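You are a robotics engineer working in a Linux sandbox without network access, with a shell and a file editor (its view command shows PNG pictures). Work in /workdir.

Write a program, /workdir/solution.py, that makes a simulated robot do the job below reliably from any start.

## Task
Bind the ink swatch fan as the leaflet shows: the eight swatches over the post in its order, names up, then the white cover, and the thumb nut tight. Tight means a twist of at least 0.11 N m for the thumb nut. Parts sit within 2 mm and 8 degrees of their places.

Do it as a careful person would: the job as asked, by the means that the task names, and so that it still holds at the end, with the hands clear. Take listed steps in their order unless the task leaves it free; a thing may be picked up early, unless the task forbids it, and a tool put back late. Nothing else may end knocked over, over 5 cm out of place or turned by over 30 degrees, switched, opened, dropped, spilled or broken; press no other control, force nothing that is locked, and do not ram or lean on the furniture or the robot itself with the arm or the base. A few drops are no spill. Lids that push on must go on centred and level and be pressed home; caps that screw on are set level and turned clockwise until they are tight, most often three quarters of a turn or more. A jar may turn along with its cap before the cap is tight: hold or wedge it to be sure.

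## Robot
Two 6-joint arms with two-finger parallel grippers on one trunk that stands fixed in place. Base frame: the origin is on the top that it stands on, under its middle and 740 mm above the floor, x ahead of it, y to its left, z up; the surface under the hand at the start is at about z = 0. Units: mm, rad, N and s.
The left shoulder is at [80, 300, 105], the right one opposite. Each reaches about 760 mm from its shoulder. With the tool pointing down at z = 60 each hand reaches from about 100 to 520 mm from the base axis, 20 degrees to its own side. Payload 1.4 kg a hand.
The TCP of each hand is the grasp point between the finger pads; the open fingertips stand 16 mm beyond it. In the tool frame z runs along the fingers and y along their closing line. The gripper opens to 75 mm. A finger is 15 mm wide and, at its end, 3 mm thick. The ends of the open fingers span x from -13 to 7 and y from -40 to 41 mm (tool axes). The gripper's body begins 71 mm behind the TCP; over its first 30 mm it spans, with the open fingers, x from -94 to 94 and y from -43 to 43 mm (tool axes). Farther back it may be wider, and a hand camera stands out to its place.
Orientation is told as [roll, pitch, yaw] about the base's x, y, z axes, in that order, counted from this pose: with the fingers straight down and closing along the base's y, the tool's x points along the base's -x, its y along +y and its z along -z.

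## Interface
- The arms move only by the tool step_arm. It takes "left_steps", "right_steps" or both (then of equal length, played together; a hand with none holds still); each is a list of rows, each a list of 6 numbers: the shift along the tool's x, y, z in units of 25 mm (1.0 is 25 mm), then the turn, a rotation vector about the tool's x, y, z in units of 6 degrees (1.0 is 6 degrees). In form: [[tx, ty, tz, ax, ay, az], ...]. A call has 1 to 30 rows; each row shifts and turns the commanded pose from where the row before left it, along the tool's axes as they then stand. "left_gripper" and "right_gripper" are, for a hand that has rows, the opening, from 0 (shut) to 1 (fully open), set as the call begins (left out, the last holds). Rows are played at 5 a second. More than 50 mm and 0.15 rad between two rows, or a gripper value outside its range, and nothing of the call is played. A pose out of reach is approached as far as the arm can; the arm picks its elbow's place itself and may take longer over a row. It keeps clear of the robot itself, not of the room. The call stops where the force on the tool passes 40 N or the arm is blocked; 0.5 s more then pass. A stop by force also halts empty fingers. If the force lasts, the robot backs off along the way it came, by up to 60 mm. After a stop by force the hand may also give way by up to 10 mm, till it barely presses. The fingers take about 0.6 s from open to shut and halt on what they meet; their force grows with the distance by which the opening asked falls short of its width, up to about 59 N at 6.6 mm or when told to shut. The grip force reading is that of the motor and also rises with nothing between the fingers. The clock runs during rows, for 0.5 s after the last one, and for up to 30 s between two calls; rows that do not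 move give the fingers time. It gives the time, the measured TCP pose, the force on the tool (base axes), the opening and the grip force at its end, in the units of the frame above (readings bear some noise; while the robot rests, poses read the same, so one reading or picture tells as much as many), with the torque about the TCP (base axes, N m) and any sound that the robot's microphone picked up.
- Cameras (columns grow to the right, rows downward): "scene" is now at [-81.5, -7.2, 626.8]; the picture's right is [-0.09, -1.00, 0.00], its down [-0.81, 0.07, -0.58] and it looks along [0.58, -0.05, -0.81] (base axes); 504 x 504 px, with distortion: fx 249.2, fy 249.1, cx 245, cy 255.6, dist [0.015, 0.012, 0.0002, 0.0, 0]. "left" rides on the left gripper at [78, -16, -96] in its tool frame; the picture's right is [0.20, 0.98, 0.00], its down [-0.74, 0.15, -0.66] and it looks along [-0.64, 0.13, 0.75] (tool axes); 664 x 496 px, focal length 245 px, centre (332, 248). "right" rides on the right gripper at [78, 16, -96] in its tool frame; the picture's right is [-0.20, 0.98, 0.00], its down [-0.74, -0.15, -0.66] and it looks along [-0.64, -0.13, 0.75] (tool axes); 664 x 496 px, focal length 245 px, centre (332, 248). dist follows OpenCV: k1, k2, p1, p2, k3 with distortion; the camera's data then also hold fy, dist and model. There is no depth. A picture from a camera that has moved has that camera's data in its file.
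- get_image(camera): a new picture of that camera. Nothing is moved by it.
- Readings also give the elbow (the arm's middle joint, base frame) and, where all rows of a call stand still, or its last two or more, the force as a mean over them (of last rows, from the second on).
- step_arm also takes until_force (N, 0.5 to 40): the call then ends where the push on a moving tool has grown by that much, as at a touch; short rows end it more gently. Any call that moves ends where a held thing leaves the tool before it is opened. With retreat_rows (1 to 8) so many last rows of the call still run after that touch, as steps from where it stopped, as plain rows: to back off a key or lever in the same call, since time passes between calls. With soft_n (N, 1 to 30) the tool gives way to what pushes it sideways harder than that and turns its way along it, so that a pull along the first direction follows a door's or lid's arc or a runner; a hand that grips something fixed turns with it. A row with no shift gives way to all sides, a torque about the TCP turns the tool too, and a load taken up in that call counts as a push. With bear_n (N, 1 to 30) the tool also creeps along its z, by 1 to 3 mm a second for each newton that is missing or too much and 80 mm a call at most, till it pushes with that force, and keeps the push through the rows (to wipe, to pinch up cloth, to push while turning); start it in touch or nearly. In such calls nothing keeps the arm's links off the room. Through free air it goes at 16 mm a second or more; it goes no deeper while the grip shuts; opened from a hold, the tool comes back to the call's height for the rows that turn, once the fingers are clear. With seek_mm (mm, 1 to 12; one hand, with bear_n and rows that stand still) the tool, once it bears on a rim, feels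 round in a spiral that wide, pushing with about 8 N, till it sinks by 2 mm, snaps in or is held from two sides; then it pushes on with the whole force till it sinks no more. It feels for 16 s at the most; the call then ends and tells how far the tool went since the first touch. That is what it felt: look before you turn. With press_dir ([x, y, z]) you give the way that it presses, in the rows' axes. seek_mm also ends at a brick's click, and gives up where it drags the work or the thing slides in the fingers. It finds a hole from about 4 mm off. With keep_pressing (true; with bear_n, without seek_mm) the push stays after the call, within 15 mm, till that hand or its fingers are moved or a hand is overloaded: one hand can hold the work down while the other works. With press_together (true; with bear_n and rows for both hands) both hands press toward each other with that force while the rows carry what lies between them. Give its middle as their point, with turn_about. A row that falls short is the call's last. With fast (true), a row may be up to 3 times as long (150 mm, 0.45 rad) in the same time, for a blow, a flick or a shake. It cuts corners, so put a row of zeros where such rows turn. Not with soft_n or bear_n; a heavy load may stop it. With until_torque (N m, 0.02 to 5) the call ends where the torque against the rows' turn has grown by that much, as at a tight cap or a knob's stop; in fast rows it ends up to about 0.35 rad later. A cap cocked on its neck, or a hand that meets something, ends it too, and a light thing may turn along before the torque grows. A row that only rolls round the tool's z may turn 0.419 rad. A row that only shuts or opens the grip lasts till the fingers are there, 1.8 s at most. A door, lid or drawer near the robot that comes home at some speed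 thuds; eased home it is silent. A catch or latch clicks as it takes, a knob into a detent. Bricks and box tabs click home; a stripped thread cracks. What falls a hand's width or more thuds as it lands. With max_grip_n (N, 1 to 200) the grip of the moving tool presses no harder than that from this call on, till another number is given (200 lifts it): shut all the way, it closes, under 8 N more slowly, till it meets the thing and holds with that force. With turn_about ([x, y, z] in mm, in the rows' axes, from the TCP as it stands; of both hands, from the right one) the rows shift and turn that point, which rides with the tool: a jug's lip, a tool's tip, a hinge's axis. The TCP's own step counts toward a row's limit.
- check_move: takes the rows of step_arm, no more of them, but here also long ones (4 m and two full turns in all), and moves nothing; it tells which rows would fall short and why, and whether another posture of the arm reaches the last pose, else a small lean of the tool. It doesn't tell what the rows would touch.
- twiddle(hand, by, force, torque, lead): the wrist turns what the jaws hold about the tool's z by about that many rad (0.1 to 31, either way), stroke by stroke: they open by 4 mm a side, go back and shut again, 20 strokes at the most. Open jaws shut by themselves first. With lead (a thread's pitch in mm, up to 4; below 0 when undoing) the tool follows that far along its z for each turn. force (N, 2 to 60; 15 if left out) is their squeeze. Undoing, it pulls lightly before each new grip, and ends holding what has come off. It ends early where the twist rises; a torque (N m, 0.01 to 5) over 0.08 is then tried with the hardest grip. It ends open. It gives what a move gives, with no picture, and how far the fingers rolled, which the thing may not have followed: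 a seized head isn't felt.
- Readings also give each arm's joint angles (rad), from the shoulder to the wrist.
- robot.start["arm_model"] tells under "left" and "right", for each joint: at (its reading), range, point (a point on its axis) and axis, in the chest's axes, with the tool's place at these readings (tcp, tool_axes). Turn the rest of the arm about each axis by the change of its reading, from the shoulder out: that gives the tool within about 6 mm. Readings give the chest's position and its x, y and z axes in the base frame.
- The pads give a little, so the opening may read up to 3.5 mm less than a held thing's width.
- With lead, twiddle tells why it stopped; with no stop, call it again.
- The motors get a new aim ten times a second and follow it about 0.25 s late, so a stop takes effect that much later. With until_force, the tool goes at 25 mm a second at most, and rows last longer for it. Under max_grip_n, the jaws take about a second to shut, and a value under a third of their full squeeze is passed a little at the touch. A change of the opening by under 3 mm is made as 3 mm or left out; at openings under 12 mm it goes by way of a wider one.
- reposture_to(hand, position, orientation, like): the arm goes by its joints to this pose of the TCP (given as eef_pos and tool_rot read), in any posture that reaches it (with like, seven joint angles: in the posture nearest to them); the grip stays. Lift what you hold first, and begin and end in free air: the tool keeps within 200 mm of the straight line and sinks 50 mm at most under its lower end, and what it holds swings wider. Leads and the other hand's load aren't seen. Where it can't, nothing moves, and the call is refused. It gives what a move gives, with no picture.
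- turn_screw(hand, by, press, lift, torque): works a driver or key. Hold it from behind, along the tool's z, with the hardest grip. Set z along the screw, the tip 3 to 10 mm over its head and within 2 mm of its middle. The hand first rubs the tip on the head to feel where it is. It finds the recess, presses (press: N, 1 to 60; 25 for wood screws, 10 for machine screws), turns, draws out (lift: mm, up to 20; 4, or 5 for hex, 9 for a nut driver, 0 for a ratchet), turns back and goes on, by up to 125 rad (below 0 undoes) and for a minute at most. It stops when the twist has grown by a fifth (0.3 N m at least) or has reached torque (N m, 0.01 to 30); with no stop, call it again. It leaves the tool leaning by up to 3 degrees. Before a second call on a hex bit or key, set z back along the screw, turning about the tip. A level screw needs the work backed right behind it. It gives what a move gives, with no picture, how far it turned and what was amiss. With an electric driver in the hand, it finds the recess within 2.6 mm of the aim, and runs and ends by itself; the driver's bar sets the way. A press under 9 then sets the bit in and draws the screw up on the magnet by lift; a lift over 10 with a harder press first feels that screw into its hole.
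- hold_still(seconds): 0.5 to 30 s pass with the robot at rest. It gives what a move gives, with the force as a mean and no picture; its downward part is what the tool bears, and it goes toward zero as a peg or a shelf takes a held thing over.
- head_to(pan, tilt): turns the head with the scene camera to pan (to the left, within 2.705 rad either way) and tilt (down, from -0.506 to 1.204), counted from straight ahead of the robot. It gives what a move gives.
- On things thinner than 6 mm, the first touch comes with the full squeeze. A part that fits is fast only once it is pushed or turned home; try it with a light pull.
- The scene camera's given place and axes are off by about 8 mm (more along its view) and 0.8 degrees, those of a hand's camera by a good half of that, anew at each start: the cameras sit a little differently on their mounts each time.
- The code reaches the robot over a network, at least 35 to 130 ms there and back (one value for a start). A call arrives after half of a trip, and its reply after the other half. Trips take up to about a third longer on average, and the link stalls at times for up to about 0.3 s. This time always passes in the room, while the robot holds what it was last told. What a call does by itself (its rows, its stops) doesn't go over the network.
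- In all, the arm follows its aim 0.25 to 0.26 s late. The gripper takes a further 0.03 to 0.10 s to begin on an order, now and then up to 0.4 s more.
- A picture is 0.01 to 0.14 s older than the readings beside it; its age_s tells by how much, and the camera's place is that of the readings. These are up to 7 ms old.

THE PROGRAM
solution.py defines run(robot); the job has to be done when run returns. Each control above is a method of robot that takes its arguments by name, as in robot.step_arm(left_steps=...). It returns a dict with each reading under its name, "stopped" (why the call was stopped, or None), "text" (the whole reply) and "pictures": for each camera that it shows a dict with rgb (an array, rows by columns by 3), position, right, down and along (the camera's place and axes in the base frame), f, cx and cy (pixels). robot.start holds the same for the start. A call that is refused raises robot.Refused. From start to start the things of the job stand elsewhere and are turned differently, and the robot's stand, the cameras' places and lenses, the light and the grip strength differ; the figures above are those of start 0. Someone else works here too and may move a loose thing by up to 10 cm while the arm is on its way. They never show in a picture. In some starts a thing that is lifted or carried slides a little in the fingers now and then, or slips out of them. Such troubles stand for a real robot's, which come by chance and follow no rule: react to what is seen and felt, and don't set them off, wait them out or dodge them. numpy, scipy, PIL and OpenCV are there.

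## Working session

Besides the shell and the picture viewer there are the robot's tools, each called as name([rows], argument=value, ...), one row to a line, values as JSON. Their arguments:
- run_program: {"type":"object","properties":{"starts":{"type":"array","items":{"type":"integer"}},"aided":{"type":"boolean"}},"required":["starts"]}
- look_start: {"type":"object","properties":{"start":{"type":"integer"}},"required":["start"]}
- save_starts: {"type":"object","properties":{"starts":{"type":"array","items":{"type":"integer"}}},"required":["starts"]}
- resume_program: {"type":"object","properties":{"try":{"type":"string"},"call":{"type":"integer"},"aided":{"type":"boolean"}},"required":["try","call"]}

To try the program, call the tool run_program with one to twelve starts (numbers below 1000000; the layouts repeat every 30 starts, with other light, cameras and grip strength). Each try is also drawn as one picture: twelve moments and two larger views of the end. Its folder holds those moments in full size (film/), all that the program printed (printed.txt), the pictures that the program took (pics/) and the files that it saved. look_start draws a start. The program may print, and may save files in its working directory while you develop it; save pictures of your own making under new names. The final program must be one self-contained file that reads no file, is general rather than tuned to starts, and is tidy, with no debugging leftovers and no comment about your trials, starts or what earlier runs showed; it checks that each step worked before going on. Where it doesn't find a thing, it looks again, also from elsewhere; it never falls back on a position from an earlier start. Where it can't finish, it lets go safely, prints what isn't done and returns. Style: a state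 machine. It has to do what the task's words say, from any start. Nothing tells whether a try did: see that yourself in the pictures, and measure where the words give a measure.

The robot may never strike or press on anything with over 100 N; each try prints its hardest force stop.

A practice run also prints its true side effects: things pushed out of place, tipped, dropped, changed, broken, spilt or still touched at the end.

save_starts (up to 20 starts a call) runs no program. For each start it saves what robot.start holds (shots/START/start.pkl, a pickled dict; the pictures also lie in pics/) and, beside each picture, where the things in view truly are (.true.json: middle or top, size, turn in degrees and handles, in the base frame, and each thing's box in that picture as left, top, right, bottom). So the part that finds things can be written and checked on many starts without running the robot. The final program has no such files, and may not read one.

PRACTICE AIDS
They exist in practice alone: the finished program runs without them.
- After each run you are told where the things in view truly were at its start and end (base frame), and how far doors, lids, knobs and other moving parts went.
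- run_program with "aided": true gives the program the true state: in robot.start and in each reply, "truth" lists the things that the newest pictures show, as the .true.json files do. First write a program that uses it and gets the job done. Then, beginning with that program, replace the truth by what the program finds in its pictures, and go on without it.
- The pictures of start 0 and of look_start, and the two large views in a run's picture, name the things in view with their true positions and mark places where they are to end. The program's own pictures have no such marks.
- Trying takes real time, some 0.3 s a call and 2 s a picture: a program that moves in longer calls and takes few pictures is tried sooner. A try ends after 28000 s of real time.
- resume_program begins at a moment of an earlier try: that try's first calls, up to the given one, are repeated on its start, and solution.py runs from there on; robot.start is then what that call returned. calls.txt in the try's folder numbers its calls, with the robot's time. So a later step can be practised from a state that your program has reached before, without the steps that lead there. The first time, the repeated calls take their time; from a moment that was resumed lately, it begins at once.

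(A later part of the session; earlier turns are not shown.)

```bash
cd /workdir; ls; wc -l src/*.py; cat src/a_geometry.py src/b_vision.py
```

```text
__pycache__
dev
pics
runs
shots
solution.py
src
start0
view
  271 src/a_geometry.py
  408 src/b_vision.py
  281 src/c_arm.py
  364 src/d_table.py
  247 src/e_plan.py
  400 src/f_job.py
 1971 total
"""Bind the ink swatch fan: eight swatches over the post, the white cover, the thumb nut.

The scene camera maps the board. The hand cameras fit the outlines of the known parts, which
gives the places of the parts and teaches each arm how far its motor readings are off. The left
hand threads every part; a part that it cannot take the right way round is first laid out anew.
Units are mm, rad and N.
"""
import collections
import copy
import functools
import itertools

import cv2
import numpy as np
from scipy.spatial.transform import Rotation

# The leaflet's order, from the back cover up.
ORDER = ("red", "orange", "yellow", "green", "blue", "purple", "brown", "grey", "cover")

# A plate's frame has its origin in the middle of its top face and its x towards the hole.
PLATE_LENGTH, PLATE_WIDTH, CORNER_RADIUS = 120.0, 38.0, 6.0
HOLE_AT, HOLE_RADIUS = 45.0, 3.4
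BOARD_LENGTH, BOARD_WIDTH, BOARD_TOP = 620.0, 280.0, 10.0
REST_TOP = 19.2          # of the jig's corner blocks, and of the bars on which the plates wait
BACK_TOP = 19.5          # of the back cover in its jig
BAR_SIZE = np.array([24.0, 8.0])
BARS = np.array([(x, side * y) for side, xs in ((1, (-125, 125, 195, 265)), (-1, (-195, -125, 125, 195, 265)))
                 for x in xs for y in (38.0, 98.0)])        # their middles, counted from the jig
POST_TOP, PIN_TOP = 48.0, 45.0
PIN_AT = (-35.0, 22.5)
NUT_RADIUS, NUT_HEIGHT, NUT_HEAD, NUT_BORE = 11.4, 13.0, 10.0, 3.0
LEAFLET_GAP, LEAFLET_LEAN, LEAFLET_HEIGHT = 12.0, np.radians(26), 270.0

# Colours against the board's: log brightness, log red/green, log green/blue.
COLOURS = {
    "red": (-0.94, 1.31, -0.46), "orange": (-0.56, 0.52, 0.76), "yellow": (-0.6, 0.13, 1.58),
    "green": (-0.72, -0.89, 0.20), "blue": (-0.84, -0.48, -0.66), "purple": (-0.5, 0.46, -0.8),
    "brown": (-0.89, 0.31, 0.18), "grey": (-0.04, -0.06, -0.10), "cover": (0.22, -0.05, -0.09),
    "back": (-1.28, -0.03, -0.12), "nut": (-0.7, 0.18, 0.61), "blocks": (-0.12, 0.10, 0.22),
    "bars": (-0.12, 0.10, 0.22), "board": (0.0, 0.0, 0.0),
}
PALE = ("grey", "cover")

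# The gripper in the tool frame.
FULL_OPENING = 75.0
TIP = np.array([0.0, 0.0, 16.0])        # between the fingers' ends
FINGER_RIM = np.array([(6.4, 43.4, 0), (6.9, 40.1, 16), (7, 37.5, 16), (-4.2, 37.5, 16),
                       (-13.5, 37.5, 6)])   # an open finger's outline, as its camera sees it
LEFT_CAMERA_AT = np.array([78.4, -16.3, -96.6])     # the right one is its mirror image
LEFT_CAMERA_AXES = np.array([(0.2029, 0.9792, 0), (-0.7383, 0.1531, -0.6569), (-0.6432, 0.1332, 0.754)]).T
TOOL_DOWN = np.diag([-1.0, 1.0, -1.0])
UP = np.array([0.0, 0.0, 1.0])


# ---------------------------------------------------------------- poses

def turn(rotvec):
    return Rotation.from_rotvec(rotvec).as_matrix()


def pose(position=(0, 0, 0), rotation=None):
    result = np.eye(4)
    result[:3, 3] = position
    if rotation is not None:
        result[:3, :3] = rotation
    return result


def flat_pose(x, y, z, yaw):
    return pose((x, y, z), turn(yaw * UP))


def inverse(frame):
    return pose(-frame[:3, :3].T @ frame[:3, 3], frame[:3, :3].T)


def carry(frame, points):
    """Points given in a frame, in that frame's parent."""
    return np.asarray(points, float) @ frame[:3, :3].T + frame[:3, 3]


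def nudge(frame, twist):
    """The frame shifted by twist[:3] and turned about its origin by twist[3:]."""
    return pose(frame[:3, 3] + twist[:3], turn(twist[3:]) @ frame[:3, :3])


def shifted(frame, shift):
    return pose(frame[:3, 3] + shift, frame[:3, :3])


def twist_between(start, end):
    spin = Rotation.from_matrix(end[:3, :3] @ start[:3, :3].T).as_rotvec()
    return np.r_[end[:3, 3] - start[:3, 3], spin]


def yaw_of(frame):
    return np.arctan2(frame[1, 0], frame[0, 0])


def roll_of(frame):
    return np.arctan2(frame[2, 1], frame[2, 2])


def tilt_of(frame):
    return np.arccos(np.clip(frame[2, 2], -1, 1))


def wrap(angle):
    return (angle + np.pi) % (2 * np.pi) - np.pi


def square_up(matrix):
    u, _, vt = np.linalg.svd(matrix)
    return u @ vt


def spread(x, y, z, roll, pitch, yaw):
    """Covariance of a twist from standard deviations in mm and degrees."""
    return np.diag(np.r_[x, y, z, np.radians([roll, pitch, yaw])] ** 2)


def in_axes(frame, doubt):
    """A covariance given in a frame's axes, in the axes of that frame's parent."""
    spin = np.kron(np.eye(2), frame[:3, :3])
    return spin @ doubt @ spin.T


def grid(xs, ys, z):
    x, y = np.meshgrid(xs, ys, indexing="ij")
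    return np.stack([x, y, np.full(x.shape, float(z))], -1)


# ---------------------------------------------------------------- shapes

def line_edge(start, end, normal, step):
    count = int(np.hypot(*np.subtract(end, start)) / step) + 1
    return np.linspace(start, end, count), np.tile(normal, (count, 1))


def box_edges(length, width, corner, step):
    a, b = length / 2, width / 2
    return [edge for s in (1, -1) for edge in (
        line_edge((corner - a, s * b), (a - corner, s * b), (0, s), step),
        line_edge((s * a, corner - b), (s * a, b - corner), (s, 0), step * 0.7))]


def round_edge(centre_x, radius, outward, count):
    angles = np.arange(count) * 2 * np.pi / count
    normals = np.c_[np.cos(angles), np.sin(angles)]
    return normals * radius + (centre_x, 0), normals * outward


class Shape:
    """The edges of a thing's top face, with the side that drops below them."""

    def __init__(self, edges, side, size=None, bore=None):
        rim_count = sum(len(points) for points, _ in edges)
        edges = edges + ([bore] if bore else [])
        self.points, self.normals = (
            np.pad(np.vstack([edge[i] for edge in edges]).astype(float), ((0, 0), (0, 1)))
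            for i in (0, 1))
        self.rim = np.arange(len(self.points)) < rim_count
        self.ends = self.rim & (np.abs(self.normals[:, 0]) > 0.7)
        self.side = side
        self.size = size


def thickness(name):
    return 3.0 if name in ("cover", "back") else 2.0


def grip_width(name):
    return 2 * NUT_RADIUS if name == "nut" else PLATE_WIDTH


def plate_shape(name):
    bore = None if name == "back" else round_edge(HOLE_AT, HOLE_RADIUS, -1, 14)
    return Shape(box_edges(PLATE_LENGTH, PLATE_WIDTH, CORNER_RADIUS + 0.5, 3.0), thickness(name),
                 (PLATE_LENGTH, PLATE_WIDTH, thickness(name)), bore)


def block_edges():
    """Outer edges of the jig's four L-shaped corner blocks."""
    return [edge for a in (1, -1) for b in (1, -1) for edge in (
        line_edge((a * 65.3, b * 6.5), (a * 65.3, b * 23), (a, 0), 1.2),
        line_edge((a * 47.5, b * 24.3), (a * 64, b * 24.3), (0, b), 1.2),
        line_edge((a * 61.5, b * 5.0), (a * 64.2, b * 5.0), (0, -b), 1.2))]


SHAPES = {name: plate_shape(name) for name in ORDER + ("back",)}
SHAPES["blocks"] = Shape(block_edges(), 0.0)
SHAPES["bars"] = Shape([(points + middle, normals) for middle in BARS
                        for points, normals in box_edges(*BAR_SIZE, 1.5, 3.4)], 0.0)
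SHAPES["board"] = Shape(box_edges(BOARD_LENGTH, BOARD_WIDTH, 3.0, 7.0), BOARD_TOP)
SHAPES["nut"] = Shape([round_edge(0, NUT_RADIUS, 1, 48)], NUT_HEAD,
                      (2 * NUT_RADIUS, 2 * NUT_RADIUS, NUT_HEIGHT), round_edge(0, NUT_BORE, -1, 14))


class Thing:
    """A shape at a pose, with the covariance of that pose."""

    def __init__(self, name, frame, doubt, hole_clue=0.0):
        self.name, self.frame, self.doubt = name, frame, doubt
        self.hole_clue = hole_clue      # how clearly the hole has been seen at the +x end
        self.shape = SHAPES[name]

    @property
    def position(self):
        return self.frame[:3, 3]

    @property
    def hole_known(self):
        return self.name == "nut" or self.hole_clue > 0.3

    @property
    def known(self):
        """Whether a hand camera has seen it where it lies, and which end has the hole."""
        return self.hole_known and self.doubt is not ROUGHLY

    @property
    def leans(self):
        return self.doubt is LEANING

    def at(self, frame, doubt=None):
        """A copy at another pose."""
        return Thing(self.name, frame, self.doubt if doubt is None else doubt, self.hole_clue)

    def resembles(self, other):
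        """Whether it lies about as the other does."""
        return self.leans == other.leans and np.abs(self.corners() - other.corners()).max() < 10

    def corners(self):
        length, width, height = self.shape.size
        return carry(self.frame, [(x * length / 2, y * width / 2, z)
                                  for x in (-1, 1) for y in (-1, 1) for z in (0, -height)])

    def covers(self, points, margin):
        """Which points lie over or under the thing, or within the margin of it."""
        local = carry(inverse(self.frame), points)
        half = np.array(self.shape.size[:2]) / 2 + margin
        return (np.abs(local[..., :2]) < half).all(-1)

    def hides(self, eye, points, margin):
        """Which points the thing hides from the eye."""
        length, width, height = self.shape.size
        low = np.array([-length / 2 - margin, -width / 2 - margin, -height])
        high = np.array([length / 2 + margin, width / 2 + margin, 0.0])
        local = inverse(self.frame)
        origin = carry(local, eye)
        rays = carry(local, points) - origin + 1e-9
        a, b = (low - origin) / rays, (high - origin) / rays
        enter, leave = np.minimum(a, b).max(-1), np.maximum(a, b).min(-1)
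        return (enter < leave) & (enter < 1 - 1e-3) & (leave > 0)


def lying(shift, yaw):
    """Doubt about a thing that lies flat at a known height."""
    return spread(shift, shift, 0.05, 0.03, 0.03, yaw)


def floating(shift, angle):
    return spread(shift, shift, shift, angle, angle, angle)


FIXED = lying(0.02, 0.01)
CLOSELY = spread(0.8, 0.8, 0.2, 0.1, 0.1, 0.6)      # a part seen to lie level
ASKEW = floating(2, 2)                              # one seen to lie otherwise
ABOUT = spread(2, 2, 1, 0.5, 0.5, 1.5)              # one that the scene camera has seen on its bars
ROUGHLY = spread(6, 6, 6, 2, 2, 4)                  # a part that no hand camera has seen where it lies
LEANING = floating(2, 20)       # an upright stand-in for a leaning nut, with its x along the lean
HALF_TURN = flat_pose(0, 0, 0, np.pi)

# ---------------------------------------------------------------- pictures

PALM_ROW = 330      # below this row a hand camera sees its own gripper


def colour_features(rgb, board):
    logs = np.log((rgb + 12.0) / (board + 12.0))
    return np.stack([logs.mean(-1), logs[..., 0] - logs[..., 1], logs[..., 1] - logs[..., 2]], -1)


def mismatch(features, name):
    """How far colour features are from a part's, in light or in shade: a squared distance."""
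    brightness, *hue = COLOURS[name]
    hue_spread = 0.2 if name == "back" else 0.05 + 0.2 * np.hypot(*hue)
    light_spread = 0.6 if name == "nut" else 0.35
    return (((features[..., 0] - brightness) / light_spread) ** 2
            + ((features[..., 1:] - hue) ** 2).sum(-1) / hue_spread ** 2)


def likeness(features, name):
    return np.exp(-0.5 * mismatch(features, name)).astype(np.float32)


def lit_colour(colours):
    brightness = colours.sum(1)
    return np.median(colours[brightness >= np.percentile(brightness, 30)], 0)


def camera_frame(picture):
    axes = np.c_[picture["right"], picture["down"], picture["along"]]
    return pose(picture["position"], square_up(axes))


class View:
    """A picture with its camera, which rides at `mount` on the pose `carrier`."""

    def __init__(self, picture, carrier=None, mount=None):
        self.rgb = picture["rgb"].astype(np.float32)
        self.focal = np.array([picture["f"], picture.get("fy", picture["f"])])
        self.centre = np.array([picture["cx"], picture["cy"]]) - 0.5
        self.distortion = picture.get("dist")
        self.carrier = camera_frame(picture) if carrier is None else carrier
        self.mount = np.eye(4) if mount is None else mount
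        self.clear = np.ones(self.rgb.shape[:2], np.float32)
        self.seen = set()       # what has been recognised in it
        self.board_colour = np.percentile(self.rgb[:len(self.rgb) // 2], 70, axis=(0, 1))

    @property
    def camera(self):
        return self.carrier @ self.mount

    @property
    def eye(self):
        return self.camera[:3, 3]

    def pixels(self, local):
        """Pixels of points in the camera's frame; those behind it land far outside."""
        depth = local[..., 2:]
        xy = np.where(depth > 5, local[..., :2] / np.maximum(depth, 5), 9.0)
        if self.distortion is not None:
            k1, k2, p1, p2, k3 = self.distortion
            x, y = xy[..., :1], xy[..., 1:]
            r2 = x * x + y * y
            xy = xy * (1 + k1 * r2 + k2 * r2 ** 2 + k3 * r2 ** 3) + np.concatenate(
                [2 * p1 * x * y + p2 * (r2 + 2 * x * x), p1 * (r2 + 2 * y * y) + 2 * p2 * x * y], -1)
        return xy * self.focal + self.centre

    def project(self, points):
        return self.pixels(carry(inverse(self.camera), points))

    def project_nudged(self, points, twists):
        """Pixels of the points for each of many twists of the carrier."""
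        pivot = self.carrier[:3, 3]
        return self.project((points - pivot - twists[:, None, :3]) @ turn(twists[:, 3:]) + pivot)

    def sample(self, pixels, image=None):
        image = self.rgb if image is None else image
        flat = np.clip(pixels, -1e4, 1e4).astype(np.float32).reshape(-1, pixels.shape[-2], 2)
        values = cv2.remap(image, flat[..., 0], flat[..., 1], cv2.INTER_LINEAR, borderValue=0)
        return values.reshape(pixels.shape[:-1] + image.shape[2:])

    def sees(self, points):
        return self.sample(self.project(points), self.clear) > 0.99

    def features(self, points):
        return colour_features(self.sample(self.project(points)), self.board_colour)

    def mask_gripper(self, opening):
        hulls = [[(x, s * (opening / 2 + y), z) for z, xs, ys in (
            (16, (-4, 7), (0, 3)), (-62, (-70, 12), (0, 23))) for x in xs for y in ys]
            for s in (1, -1)]
        for hull in hulls:
            pixels = self.pixels(carry(inverse(self.mount), hull))
            cv2.fillConvexPoly(self.clear, cv2.convexHull(pixels.round().astype(np.int32)), 0.0)
        self.clear[PALM_ROW:] = 0
        self.clear = cv2.erode(self.clear, np.ones((7, 7), np.uint8))

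    def with_fingers(self):
        """A copy in which only the gripper's body is masked."""
        other = copy.copy(self)
        other.clear = np.ones_like(self.clear)
        other.clear[PALM_ROW:] = 0
        return other

    def balance(self, board, things):
        """Take the board's colour from where it lies bare."""
        points = carry(board.frame, grid(np.arange(-296, 297, 8.0), np.arange(-128, 129, 8.0), 0))
< truncated lines 397-407 >
                self.board_colour = hue * (self.board_colour / hue).max()


# ---------------------------------------------------------------- fitting outlines

class Match:
    """How well an outline fits a picture, from its points that are in view and that lie on an edge."""

    def __init__(self, shape, in_view=(), hits=()):
        in_view, hits = np.array(in_view, int), np.array(hits, int)
        self.hits, self.count = len(hits), len(in_view)
        self.shows_bore = (~shape.rim[hits]).sum() >= 10
        # The ends count on their own, as only they or the hole fix an outline lengthwise.
        lengthwise = 0.1 + shape.ends[hits].sum() / max(shape.ends[in_view].sum(), 10)
        self.agreement = min(self.hits / max(self.count, 40), max(lengthwise, 0.7 * self.shows_bore))


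def hidden(view, points, owner, occluders, margin):
    """Which points of a thing are hidden by other things."""
    result = np.zeros(points.shape[:-1], bool)
    for other in occluders:
        if other.name != owner.name and other.shape.size:
            result |= other.hides(view.eye, points, margin)
    return result


def find_edges(view, thing, reach, occluders):
    """Look along the normals of a thing's outline for the edges in the picture.

    Returns the outline's indices, the pixels found, the normals in the picture, which of them
    were in view and which showed an edge.
    """
    shape, frame = thing.shape, thing.frame
    points, normals = carry(frame, shape.points), shape.normals @ frame[:3, :3].T
    index = np.flatnonzero(view.sees(points) & view.sees(points + 2 * normals)
                           & ~hidden(view, points, thing, occluders, 1.5)
                           & (shape.rim | thing.hole_known))
    if not len(index):
        return index, np.zeros((0, 2)), np.zeros((0, 2)), np.zeros(0, bool)
    points, normals = points[index], normals[index]
    top = view.project(points)
    along = view.project(points + 0.2 * np.cross(frame[:3, 2], normals)) - top
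    along /= np.linalg.norm(along, axis=1, keepdims=True) + 1e-9
    across = along[:, ::-1] * (1, -1)
    across *= np.sign(((view.project(points + 0.2 * normals) - top) * across).sum(1))[:, None]
    side = ((view.project(points - shape.side * frame[:3, 2]) - top) * across).sum(1)
    side = np.where(shape.rim[index], np.maximum(side, 0), 0)
    steps = np.arange(-reach - 1.5, reach + 1.6, 0.5)

    def profile(offset):
        line = top[:, None] + (steps + offset[:, None])[..., None] * across[:, None]
        return sum(view.sample(line + k * along[:, None]) for k in (-0.8, 0, 0.8)) / 3

    def slope(colours):
        return np.sqrt(np.linalg.norm(colours[:, 4:-1] - colours[:, 1:-4], axis=2))

    upper = profile(np.zeros(len(top)))
    strength = (slope(upper) + slope(profile(side))) / 2
    offsets = (steps[4:-1] + steps[1:-4]) / 2
    inside = likeness(colour_features(upper[:, :-5], view.board_colour), thing.name)
    inside = cv2.dilate(inside, np.array([[1, 1, 1, 0, 0]], np.uint8))
    score = strength * (0.4 + inside) * np.exp(-0.25 * (offsets / reach) ** 2)
    rows, best = np.arange(len(top)), np.clip(score.argmax(1), 1, len(offsets) - 2)
    for _ in range(2):
        climb = np.stack([strength[rows, best + k] for k in (-1, 0, 1)]).argmax(0) - 1
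        best = np.clip(best + climb, 1, len(offsets) - 2)
    a, b, c = (strength[rows, best + k] for k in (-1, 0, 1))
    offset = offsets[best] + 0.5 * np.clip(0.5 * (a - c) / np.minimum(a - 2 * b + c, -1e-6), -1, 1)
    found = (b > 2.6) & (b >= a) & (b >= c)
    return index, top + offset[:, None] * across, across, found


def edge_terms(view, thing, edges):
    """Residuals in pixels, the outline's points, and each residual's slope by its point."""
    index, pixels, across, found = edges
    points = carry(thing.frame, thing.shape.points[index[found]])
    local = carry(inverse(view.camera), points)
    normal = across[found]
    residuals = ((view.pixels(local) - pixels[found]) * normal).sum(1)
    slope = np.c_[normal, -(normal * local[:, :2]).sum(1) / local[:, 2]]
    return residuals, points, slope * (view.focal[0] / local[:, 2:]) @ view.camera[:3, :3].T


def fit_outlines(view, doubt, things, reach, occluders=(), expected=None):
    """Move the camera and the things, each within its doubt, till the outlines match.

    The camera's doubt is about the carrier pose `expected`, or else about its present one.
    Returns its remaining doubt and, by name, each thing's Match.
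    """
    size = 6 * (len(things) + 1)
    prior = np.zeros((size, size))
    for k, covariance in enumerate([doubt] + [thing.doubt for thing in things]):
        prior[6 * k:6 * k + 6, 6 * k:6 * k + 6] = np.linalg.inv(covariance)
    origins = [view.carrier if expected is None else expected] + [thing.frame for thing in things]
    state = np.r_[twist_between(origins[0], view.carrier), np.zeros(size - 6)]
    for span in [r for r in (12, 8, 5, 3) if r <= reach] + [2, 1.5]:
        edges = [find_edges(view, thing, span, occluders) for thing in things]
        for scale in (span / 2, span / 3, span / 4):
            normal, gradient, matches = prior.copy(), prior @ state, {}
            for k, (thing, found) in enumerate(zip(things, edges), 1):
                residuals, points, slope = edge_terms(view, thing, found)
                jacobian = np.c_[-slope, -np.cross(points - view.carrier[:3, 3], slope),
                                 slope, np.cross(points - thing.position, slope)]
                weights = 2.0 / (1 + (residuals / scale) ** 2) ** 1.5
                columns = np.r_[0:6, 6 * k:6 * k + 6]
                normal[np.ix_(columns, columns)] += jacobian.T @ (jacobian * weights[:, None])
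                gradient[columns] += jacobian.T @ (weights * residuals)
                matches[thing.name] = Match(thing.shape, found[0], found[0][found[3]][np.abs(residuals) < 0.7])
            state -= np.linalg.solve(normal, gradient)
            view.carrier = nudge(origins[0], state[:6])
            for k, thing in enumerate(things, 1):
                thing.frame = nudge(origins[k], state[6 * k:6 * k + 6])
    return np.linalg.inv(normal)[:6, :6], matches


def random_search(score, doubt, blurs):
    """The twist with the best score within a doubt, sought in ever sharper pictures."""
    random = np.random.default_rng(0)
    mean, covariance, stiffness = np.zeros(6), 1.5 * doubt, np.linalg.inv(doubt)
    for blur in blurs:
        twists = mean + random.standard_normal((700, 6)) @ np.linalg.cholesky(covariance).T
        scores = score(twists, blur) - 0.3 * ((twists @ stiffness) * twists).sum(1)
        elite = twists[np.argsort(-scores)[:35]]
        mean, covariance = elite.mean(0), 1.5 * np.cov(elite.T) + 0.0002 * doubt
    return mean


def match_colours(view, things, doubt, move_camera, occluders=()):
    """Move the camera, or else the one thing, so that outlines enclose their colours."""
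    features = colour_features(view.rgb, view.board_colour)
    probes = []
    for thing in things:
        rim = np.flatnonzero(thing.shape.rim)[::3]
        points, normals = thing.shape.points[rim], thing.shape.normals[rim]
        points = carry(thing.frame, np.r_[points - 3 * normals, points + 4 * normals])
        weights = np.repeat([1.0, -0.8], len(rim)) * ~hidden(view, points, thing, occluders, 2)
        probes.append((points, weights, likeness(features, thing.name) * view.clear))

    def pixels(points, twists):
        if move_camera:
            return view.project_nudged(points, twists)
        pivot = things[0].position
        return view.project((points - pivot) @ turn(-twists[:, 3:]) + pivot + twists[:, None, :3])

    def score(twists, blur):
        return sum(view.sample(pixels(points, twists), cv2.GaussianBlur(image, (0, 0), blur)) @ weights
                   for points, weights, image in probes)

    twist = random_search(score, doubt, (7, 5, 4, 3, 2, 1.5, 1))
    if move_camera:
        view.carrier = nudge(view.carrier, twist)
    else:
        things[0].frame = nudge(things[0].frame, twist)


def rate_poses(view, part, frames):
    """For many poses of a part, how well its outline encloses its colour and lies on edges."""
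    rim = np.flatnonzero(part.shape.rim)[::3]
    features = cv2.GaussianBlur(colour_features(view.rgb, view.board_colour), (0, 0), 1.5)

    def probe(outwards):
        points = part.shape.points[rim] + outwards * part.shape.normals[rim]
        pixels = view.project(points @ frames[:, :3, :3].transpose(0, 2, 1) + frames[:, None, :3, 3])
        found, clear = view.sample(pixels, features), view.sample(pixels, view.clear)
        return found, clear, clear * likeness(found, part.name)

    (inner, _, inside), (outer, clear, outside) = probe(-5), probe(5)
    contrast = clear * np.minimum(np.linalg.norm(inner - outer, axis=2) / 0.2, 1)
    return (inside * (1 + contrast) - 0.8 * outside).mean(1)


def measure_mount(picture, mount):
    """A hand camera's twist about the fingertips from its nominal mount, with the hand wide open."""
    view = View(picture, pose(TIP), pose(-TIP) @ mount)
    points, normals = [], []
    for side in (1, -1):
        rim = FINGER_RIM * (1, side, 1)
        for start, end in zip(rim, rim[1:]):
            count = int(np.linalg.norm(end - start) / 0.7)
            points.append(start + (np.arange(count)[:, None] + 0.5) / count * (end - start))
            normal = side * (view.project(end) - view.project(start))[::-1] * (-1, 1)
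            normals.append(np.tile(normal / np.linalg.norm(normal), (count, 1)))
    points, normals = np.vstack(points), np.vstack(normals)
    brightness = view.rgb.max(2)
    finger_level = np.percentile(brightness[255:300, 190:470], 25)

    def score(twists, blur):
        pixels, step = view.project_nudged(points, twists), max(blur, 1.0)
        soft = cv2.GaussianBlur(view.rgb, (0, 0), blur)
        inner, outer = (view.sample(pixels + s * step * normals, soft) for s in (-1, 1))
        level = view.sample(pixels - (step + 1) * normals, brightness) / finger_level
        contrast = np.sqrt(np.linalg.norm(outer - inner, axis=2)) * (outer.max(2) > inner.max(2))
        return (contrast / (1 + (level / 2.5) ** 4)).sum(1) / 3

    return random_search(score, floating(5, 0.4), (4, 3, 2.5, 2, 1.5, 1, 0.7, 0.5, 0.5))


def visible(view, points, thing, occluders):
    return view.sees(points) & ~hidden(view, points, thing, occluders, 1)


def colour_share(view, thing, occluders=()):
    """The share of a thing's top face whose colour fits the thing better than it fits others."""
    rim = thing.shape.rim
    points = carry(thing.frame, thing.shape.points[rim] - 4 * thing.shape.normals[rim])
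    features = view.features(points)[visible(view, points, thing, occluders)]
    if len(features) < 12:
        return 0.0
    alike = PALE + ("board",) if thing.name in PALE else (thing.name,)
    rivals = [mismatch(features, name) for name in ORDER + ("board",) if name not in alike]
    return (np.min([mismatch(features, name) for name in alike], 0) < np.min(rivals, 0)).mean()


def brass_patch(view, middle):
    """The middle of a nut-sized yellow patch near a point, as far from the eye as that; or None."""
    sight = (middle - view.eye) / np.linalg.norm(middle - view.eye)
    across = np.cross(sight, UP) / np.linalg.norm(sight[:2])
    square = grid(*[np.arange(-18.0, 19)] * 2, 0)[..., :2]
    disc = square[np.linalg.norm(square, axis=2) < 18] @ np.array([across, np.cross(sight, across)])
    for _ in range(5):
        points = middle + disc
        yellowness = view.features(points)[:, 2] * view.sees(points)
        ground, peak = np.percentile(yellowness, (50, 90))
        patch = points[yellowness >= (ground + peak) / 2]
        middle = patch.mean(0)
    log('brass', round(peak - ground, 2), len(patch), middle)
    return middle if peak - ground > 0.25 and 180 < len(patch) < 480 else None


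def shows_print(view, plate, occluders=()):
    """Whether a plate shows lettering along its middle; None if the picture doesn't tell."""
    points = carry(plate.frame, grid(np.arange(-24, 25, 1.0), np.arange(-4, 5, 1.0), 0))
    seen = visible(view, points.reshape(-1, 3), plate, occluders).reshape(points.shape[:2])
    seen = seen[4:] & seen[:-4]
    if seen.mean() < 0.5:
        return None
    brightness = view.features(points)[..., 0]
    contrast = np.percentile(np.abs(brightness[4:] + brightness[:-4] - 2 * brightness[2:-2])[seen], 80)
    return None if 0.15 < contrast < 0.25 else bool(contrast > 0.2)


def hole_evidence(view, plate, occluders):
    """Above 0 if the plate's +x end shows a clean hole or its other end shows none."""
    rings = np.pad([round_edge(0, radius, 1, 24)[0] for radius in (1.7, 5.5, 8)], ((0, 0), (0, 0), (0, 1)))
    shifts = np.arange(-12, 13, 1.5)
    faintness = 4.0 if plate.name == "grey" else 1.0    # the board hardly shows through that one's hole

    def evidence(x):
        points = carry(plate.frame, rings.reshape(-1, 3) + np.outer(x + shifts, (1, 0, 0))[:, None])
        seen = visible(view, points, plate, occluders).all(1)
        features = view.features(points)
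        contrast = np.linalg.norm(features - np.median(features[:, 24:], 1, keepdims=True), axis=2)
        clean = np.percentile(contrast[:, :24], 25, 1) - 1.5 * np.percentile(contrast[:, 24:], 90, 1)
        best = faintness * clean[seen].max(initial=0)
        return best if best > 0.15 else -0.2 * seen.all() / faintness

    return evidence(HOLE_AT) - evidence(-HOLE_AT)


# ---------------------------------------------------------------- searching a plane

CELL = 2.0


def search_plane(view, name, points, taken=()):
    """The best place for a part on a level grid of points: (score from 0 to 1, pose).

    The places of the things taken count only where the part's colour lies on top of them.
    """
    features = view.features(points)
    image = likeness(features, name) * view.sees(points)
    for thing in taken:
        image *= ~thing.covers(points, 2) | (mismatch(features, thing.name) > mismatch(features, name) + 6)
    span = np.arange(-72, 73, CELL)
    u, v = np.meshgrid(span, span, indexing="ij")
    best = (-1.0, None)
    for yaw in [0.0] if name == "nut" else np.radians(np.arange(0, 180, 5)):
        if name == "nut":
            outside = np.hypot(u, v) - NUT_RADIUS
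        else:
            along, across = u * np.cos(yaw) + v * np.sin(yaw), v * np.cos(yaw) - u * np.sin(yaw)
            outside = np.maximum(np.abs(along) - PLATE_LENGTH / 2, np.abs(across) - PLATE_WIDTH / 2)
        inner, ring = (outside < -1) & (outside > -10), (outside > 3) & (outside < 10)
        kernel = (inner / inner.sum() - ring / ring.sum()).astype(np.float32)
        scores = cv2.filter2D(image, -1, kernel, borderType=cv2.BORDER_REPLICATE)
        i, j = np.unravel_index(scores.argmax(), scores.shape)
        if scores[i, j] > best[0]:
            best = float(scores[i, j]), flat_pose(*points[i, j], yaw)
    return best
```

```bash
cd /workdir; cat src/c_arm.py
```

```text
# ---------------------------------------------------------------- the arms

JOINTS = [0, 1, 3, 4, 5, 6]     # the places of the six real joints in the robot's lists
JOINT_FRICTION = np.array([6, 12, 12, 9, 7, 10]) * 1e-3   # how far a joint trails its command
MAX_LAG = 0.025                                           # how far it sags besides
NEAR_FOOT = np.array([(0, 0, 0), LEFT_CAMERA_AT * (1, 0, 1)])   # the TCP and the camera ...
FOOT_ROOM = np.array([145, 88])                                 # ... keep this far from the arm's foot


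class Interrupted(Exception):
    """A step didn't go as meant."""


class Kinematics:
    """One arm's joint geometry, as the motors read it."""

    def __init__(self, model, chest):
        self.rest = np.array(model["at"])[JOINTS]
        self.limits = np.array(model["range"])[JOINTS]
        self.points = np.array(model["point"])[JOINTS] + chest
        self.axes = np.array(model["axis"])[JOINTS]
        self.axes /= np.linalg.norm(self.axes, axis=1, keepdims=True)
        self.tool = pose(np.array(model["tcp"]) + chest, square_up(np.array(model["tool_axes"]).T))
        roll_point, roll_axis = self.points[5], self.axes[5]
        wrist = roll_point + roll_axis * ((self.points[4] - roll_point) @ roll_axis)
        self.wrist = carry(inverse(self.tool), wrist)
        outward = np.cross(self.axes[1], UP)
        plane = [(p - self.points[0]) @ outward + 1j * p[2] for p in (*self.points[1:4], wrist)]
        self.shoulder, self.links = plane[0], np.diff(plane)
        tool_z = self.tool[:3, 2]
        self.signs = np.sign([self.axes[0] @ UP, -1, -1, -1,
                              np.cross(self.axes[4], tool_z) @ self.axes[1], roll_axis @ tool_z])
        self.rest_angles = self.angles(self.tool)[0]

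    def forward(self, joints):
        """The tool's pose, and each joint's axis and a point on it."""
        frame, points, axes = np.eye(4), [], []
        for point, axis, angle in zip(self.points, self.axes, joints - self.rest):
            points.append(carry(frame, point))
            axes.append(frame[:3, :3] @ axis)
            spin = turn(axis * angle)
            frame = frame @ pose(point - spin @ point, spin)
        return frame @ self.tool, np.array(points), np.array(axes)

    def angles(self, tool):
        """Geometric angles of the six joints for a pose, and the elbow's bend."""
        wrist = carry(tool, self.wrist)
        radial = wrist[:2] - self.points[0, :2]
        heading = np.arctan2(radial[1], radial[0])
        x_axis, _, z_axis = tool[:3, :3].T @ turn(heading * UP)
        hand = np.angle(z_axis[0] + 1j * z_axis[2])
        upper, fore, last = np.abs(self.links)
        span = np.hypot(*radial) + 1j * wrist[2] - last * np.exp(1j * hand) - self.shoulder
        bend = np.arccos(np.clip((abs(span) ** 2 - upper ** 2 - fore ** 2) / (2 * upper * fore), -1, 1))
        lift = np.angle(span) + np.arctan2(fore * np.sin(bend), upper + fore * np.cos(bend))
        swing_axis = np.array([np.sin(hand), 0, -np.cos(hand)])
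        roll = np.arctan2(np.cross(swing_axis, x_axis) @ z_axis, swing_axis @ x_axis)
        return np.array([heading, lift, -bend, hand - lift + bend, np.arcsin(z_axis[1]), roll]), bend

    def solve(self, tool):
        """Joint angles for a pose, and their margin to a limit, the stretched arm, its foot or the trunk."""
        angles, bend = self.angles(tool)
        joints = self.rest + self.signs * wrap(angles - self.rest_angles)
        radii = np.linalg.norm((carry(tool, NEAR_FOOT) - self.points[0])[:, :2], axis=1)
        margins = np.r_[joints - self.limits[:, 0], self.limits[:, 1] - joints, (bend - 0.3) / 2,
                        (radii - FOOT_ROOM) / 150, (tool[0, 3] - self.points[0, 0]) / 150]
        return joints, margins.min()


class ReadingError:
    """Kalman filter for the twist from the tool's read pose to its true pose.

    The twist is a sum of effects that follow the posture, plus a rest that fades as the arm
    moves on, plus the joints' play.
    """

    REST = spread(2.5, 2.5, 2.0, 0.5, 0.5, 0.5)
    PLAY = spread(0.7, 0.7, 0.4, 0.08, 0.08, 0.12)

    def __init__(self, kinematics, joints):
        self.kinematics, self.joints = kinematics, joints
        count = self.effects(joints).shape[1]
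        self.state = np.zeros(count)
        self.covariance = np.eye(count)
        self.covariance[-6:, -6:] = self.REST

    def effects(self, joints):
        tool, points, axes = self.kinematics.forward(joints)
        tcp, outward = tool[:3, 3], np.cross(axes[1], UP)
        stretch = ((tcp - points[0]) @ outward - 330) / 120
        usual = np.array([-44 * outward - 239 * UP, -44 * outward - 199 * UP, -44 * outward])
        arms = np.array([*(tcp - points[3:] - usual), *np.zeros((8, 3)), *(tcp - points)])
        turns = np.radians([3.5 * axes[3], 2 * axes[4], 2.5 * axes[5], axes[1], axes[4], UP,
                            0.7 * outward, 0.7 * stretch * axes[1], *(0.5 * tool[:3, :3].T),
                            *(0.8 * axes)])
        shifts = np.array([*(7 * np.eye(3)), *(2 * tool[:3, :3].T), 4 * outward, 4 * axes[1],
                           3 * stretch * outward, 2 * stretch * UP])
        return np.block([[np.cross(turns, arms), turns], [shifts, 0 * shifts], [np.eye(6)]]).T

    def memory(self, joints):
        fade = np.ones(len(self.state))
        fade[-6:] = np.exp(-np.linalg.norm((joints - self.joints) * [2, 1, 1, 1, 1, 0.6]) / 1.2)
        return fade

    def twist(self, joints):
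        return self.effects(joints) @ (self.state * self.memory(joints))

    def advance(self, joints):
        """Go on to a new posture; gives the doubt about the twist there."""
        fade = self.memory(joints)
        self.joints, self.state = joints, self.state * fade
        self.covariance *= np.outer(fade, fade)
        self.covariance[-6:, -6:] += (1 - fade[-1] ** 2) * self.REST + 0.5 * self.PLAY
        effects = self.effects(joints)
        return effects @ self.covariance @ effects.T + 0.2 * self.PLAY

    def learn(self, twist, doubt, surprise, remaining):
        """Take in a measured twist; an unforeseen part of it goes to the rest that fades."""
        self.covariance[-6:, -6:] += surprise
        gain = self.covariance @ self.effects(self.joints).T @ np.linalg.inv(doubt + surprise)
        self.state += gain @ (twist - self.twist(self.joints))
        self.covariance -= gain @ (doubt + surprise - remaining) @ gain.T


class Arm:
    """One arm with its camera. Poses given to it and by it are true poses of the tool."""

    def __init__(self, robot, side):
        self.robot, self.side = robot, side
        self.take(robot.start)
        self.kinematics = Kinematics(robot.start["arm_model"][side],
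                                     np.array(robot.start["chest position"]))
        self.command = self.read_pose
        self.lag = np.zeros(6)      # of the joints behind their command, friction aside
        self.error = ReadingError(self.kinematics, self.joints)
        self.outside = 1 if side == "left" else -1
        mirror = np.array([1, self.outside, 1])
        self.nominal_mount = pose(LEFT_CAMERA_AT * mirror, square_up(
            LEFT_CAMERA_AXES * mirror[:, None] * (self.outside, 1, 1)))
        self.mount_twists = [measure_mount(robot.start["pictures"][side], self.nominal_mount)]
        self.held = None            # a Thing in the tool frame

    def reading(self, name):
        return self.reply[f"{self.side}_{name}"]

    def take(self, reply):
        self.reply = reply
        spin = Rotation.from_euler("xyz", self.reading("tool_rot")).as_matrix()
        self.read_pose = pose(self.reading("eef_pos"), spin @ TOOL_DOWN)

    @property
    def joints(self):
        return self.kinematics.solve(self.read_pose)[0]

    @property
    def tool(self):
        return nudge(self.read_pose, self.error.twist(self.joints))

    @property
    def opening(self):
        return self.reading("width")

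    @property
    def loads(self):
        """What the hand holds, in the base frame: one thing or none."""
        return [self.held.at(self.tool @ self.held.frame)] if self.held else []

    @property
    def mount(self):
        return nudge(pose(TIP), np.median(self.mount_twists, 0)) @ pose(-TIP) @ self.nominal_mount

    @property
    def camera(self):
        return self.tool @ self.mount

    def holds(self):
        """Whether the fingers press on something as wide as the part that they have taken."""
        return (self.held is not None and abs(self.opening - grip_width(self.held.name)) < 3
                and self.reading("grasp_force") > 5)

    def solve(self, tool):
        """Joint angles that bring the tool to a pose, and their margin."""
        joints, margin = self.kinematics.solve(tool)
        for _ in range(2):
            joints, margin = self.kinematics.solve(nudge(tool, -self.error.twist(joints)))
        return joints, margin

    def pointing(self, position, pitch=0.0, roll=0.0):
        """The tool's pose at a position, pointing down and outwards from this arm's base."""
        heading = np.arctan2(*(position[:2] - self.kinematics.points[0, :2])[::-1])
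        return pose(position, turn(heading * UP) @ turn((0, pitch, 0)) @ turn(roll * UP) @ TOOL_DOWN)

    def posture(self, joints):
        return self.kinematics.forward(joints)[0]

    def play(self, frames, opening=None, **options):
        """Command the read poses, one for each row."""
        rows = []
        for frame in frames:
            step = inverse(self.command) @ frame
            spin = Rotation.from_matrix(step[:3, :3]).as_rotvec(degrees=True)
            rows.append(np.r_[step[:3, 3] / 25, spin / 6].tolist())
            self.command = frame
        if opening is not None:
            options[f"{self.side}_gripper"] = opening / FULL_OPENING
        for first in range(0, len(rows), 30):
            self.take(self.robot.step_arm(**{f"{self.side}_steps": rows[first:first + 30]}, **options))
            if self.reply["stopped"]:
                self.command = self.read_pose
                raise Interrupted(self.reply["stopped"])
            if "out of reach" in self.reply["text"]:
                self.command = self.posture(self.joints + self.lag)
                raise Interrupted(f"the {self.side} hand fell short of its pose")

    def path(self, start, end, step, spin):
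        """Poses on the straight line between two postures, turned as the joints would turn them."""
        first, last = self.posture(start), self.posture(end)
        count = 1 + int(max(np.linalg.norm(last[:3, 3] - first[:3, 3]) / step,
                            np.linalg.norm((end - start)[[0, 4, 5]]) / spin,
                            np.linalg.norm(twist_between(first, last)[3:]) / spin))
        return [pose(first[:3, 3] + share * (last[:3, 3] - first[:3, 3]),
                     self.posture(start + share * (end - start))[:3, :3])
                for share in np.arange(1, count + 1) / count]

    def friction(self, tool):
        """How far the joints trail their command while the tool sinks."""
        low, high = (self.kinematics.solve(shifted(tool, dz * UP))[0] for dz in (-5, 5))
        return JOINT_FRICTION * np.r_[1, np.sign(low - high)[1:4], 1, 1]

    def route(self, targets, step, spin=0.1):
        joints, frames = self.kinematics.solve(self.command)[0], []
        for target in targets:
            frames += self.path(joints, target, step, spin)
            joints = target
        return frames

    def move(self, *tools, step=25.0, **options):
        """Go through the poses in straight lines."""
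        self.play(self.route([self.solve(tool)[0] + self.lag for tool in tools], step), **options)

    def arrive(self, *tools, step=25.0, **options):
        """Go through the poses, and reach the last with every joint coming from the same side.

        So the joints' friction and play are the same each time, and their lag can be learned.
        """
        friction = self.friction(tools[-1])
        targets = [self.solve(tool)[0] + self.lag for tool in tools]
        last_rows = [self.posture(targets[-1] + share * friction) for share in (-2.5, -0.5, 0.4, 0.8, 1, 1)]
        targets[-1] = targets[-1] - 2.5 * friction
        self.play(self.route(targets, step) + last_rows, **options)
        commanded = self.kinematics.solve(self.command)[0]
        change = np.clip(commanded - self.joints - friction - self.lag, -MAX_LAG, MAX_LAG)
        lag = self.lag + change * (0.9 if len(tools) > 1 else 0.45)
        self.lag = np.clip(lag, -MAX_LAG, MAX_LAG)
        # What the joints can't account for is a drift of the commanded pose as it is counted here.
        self.command = nudge(self.command, twist_between(self.posture(commanded),
                                                         self.posture(commanded + self.lag - lag)))

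    def sink(self, tool, step=4.0, **options):
        """Go on downwards to a pose after arriving over it."""
        frames = self.route([self.solve(tool)[0] + self.lag + self.friction(tool)], step)
        self.play(frames + frames[-1:], **options)

    def follow(self, tools, **options):
        """Go along closely spaced poses, leading each joint by its friction."""
        targets = np.array([self.solve(tool)[0] for tool in tools])
        lead = 0.7 * JOINT_FRICTION * np.tanh(np.gradient(targets, axis=0) / 0.002)
        self.play(self.route(targets + self.lag + lead, 25.0, 0.14), **options)

    def grip(self, opening, rows=3, **options):
        self.play([self.command] * rows, opening, **options)

    def view(self):
        """A new picture, from where the camera is thought to be."""
        picture = self.robot.get_image(camera=self.side)["pictures"][self.side]
        if len(self.mount_twists) < 3 and self.opening > FULL_OPENING - 0.5:
            self.mount_twists.append(measure_mount(picture, self.nominal_mount))
        view = View(picture, self.tool, self.mount)
        view.mask_gripper(self.opening)
        return view
```

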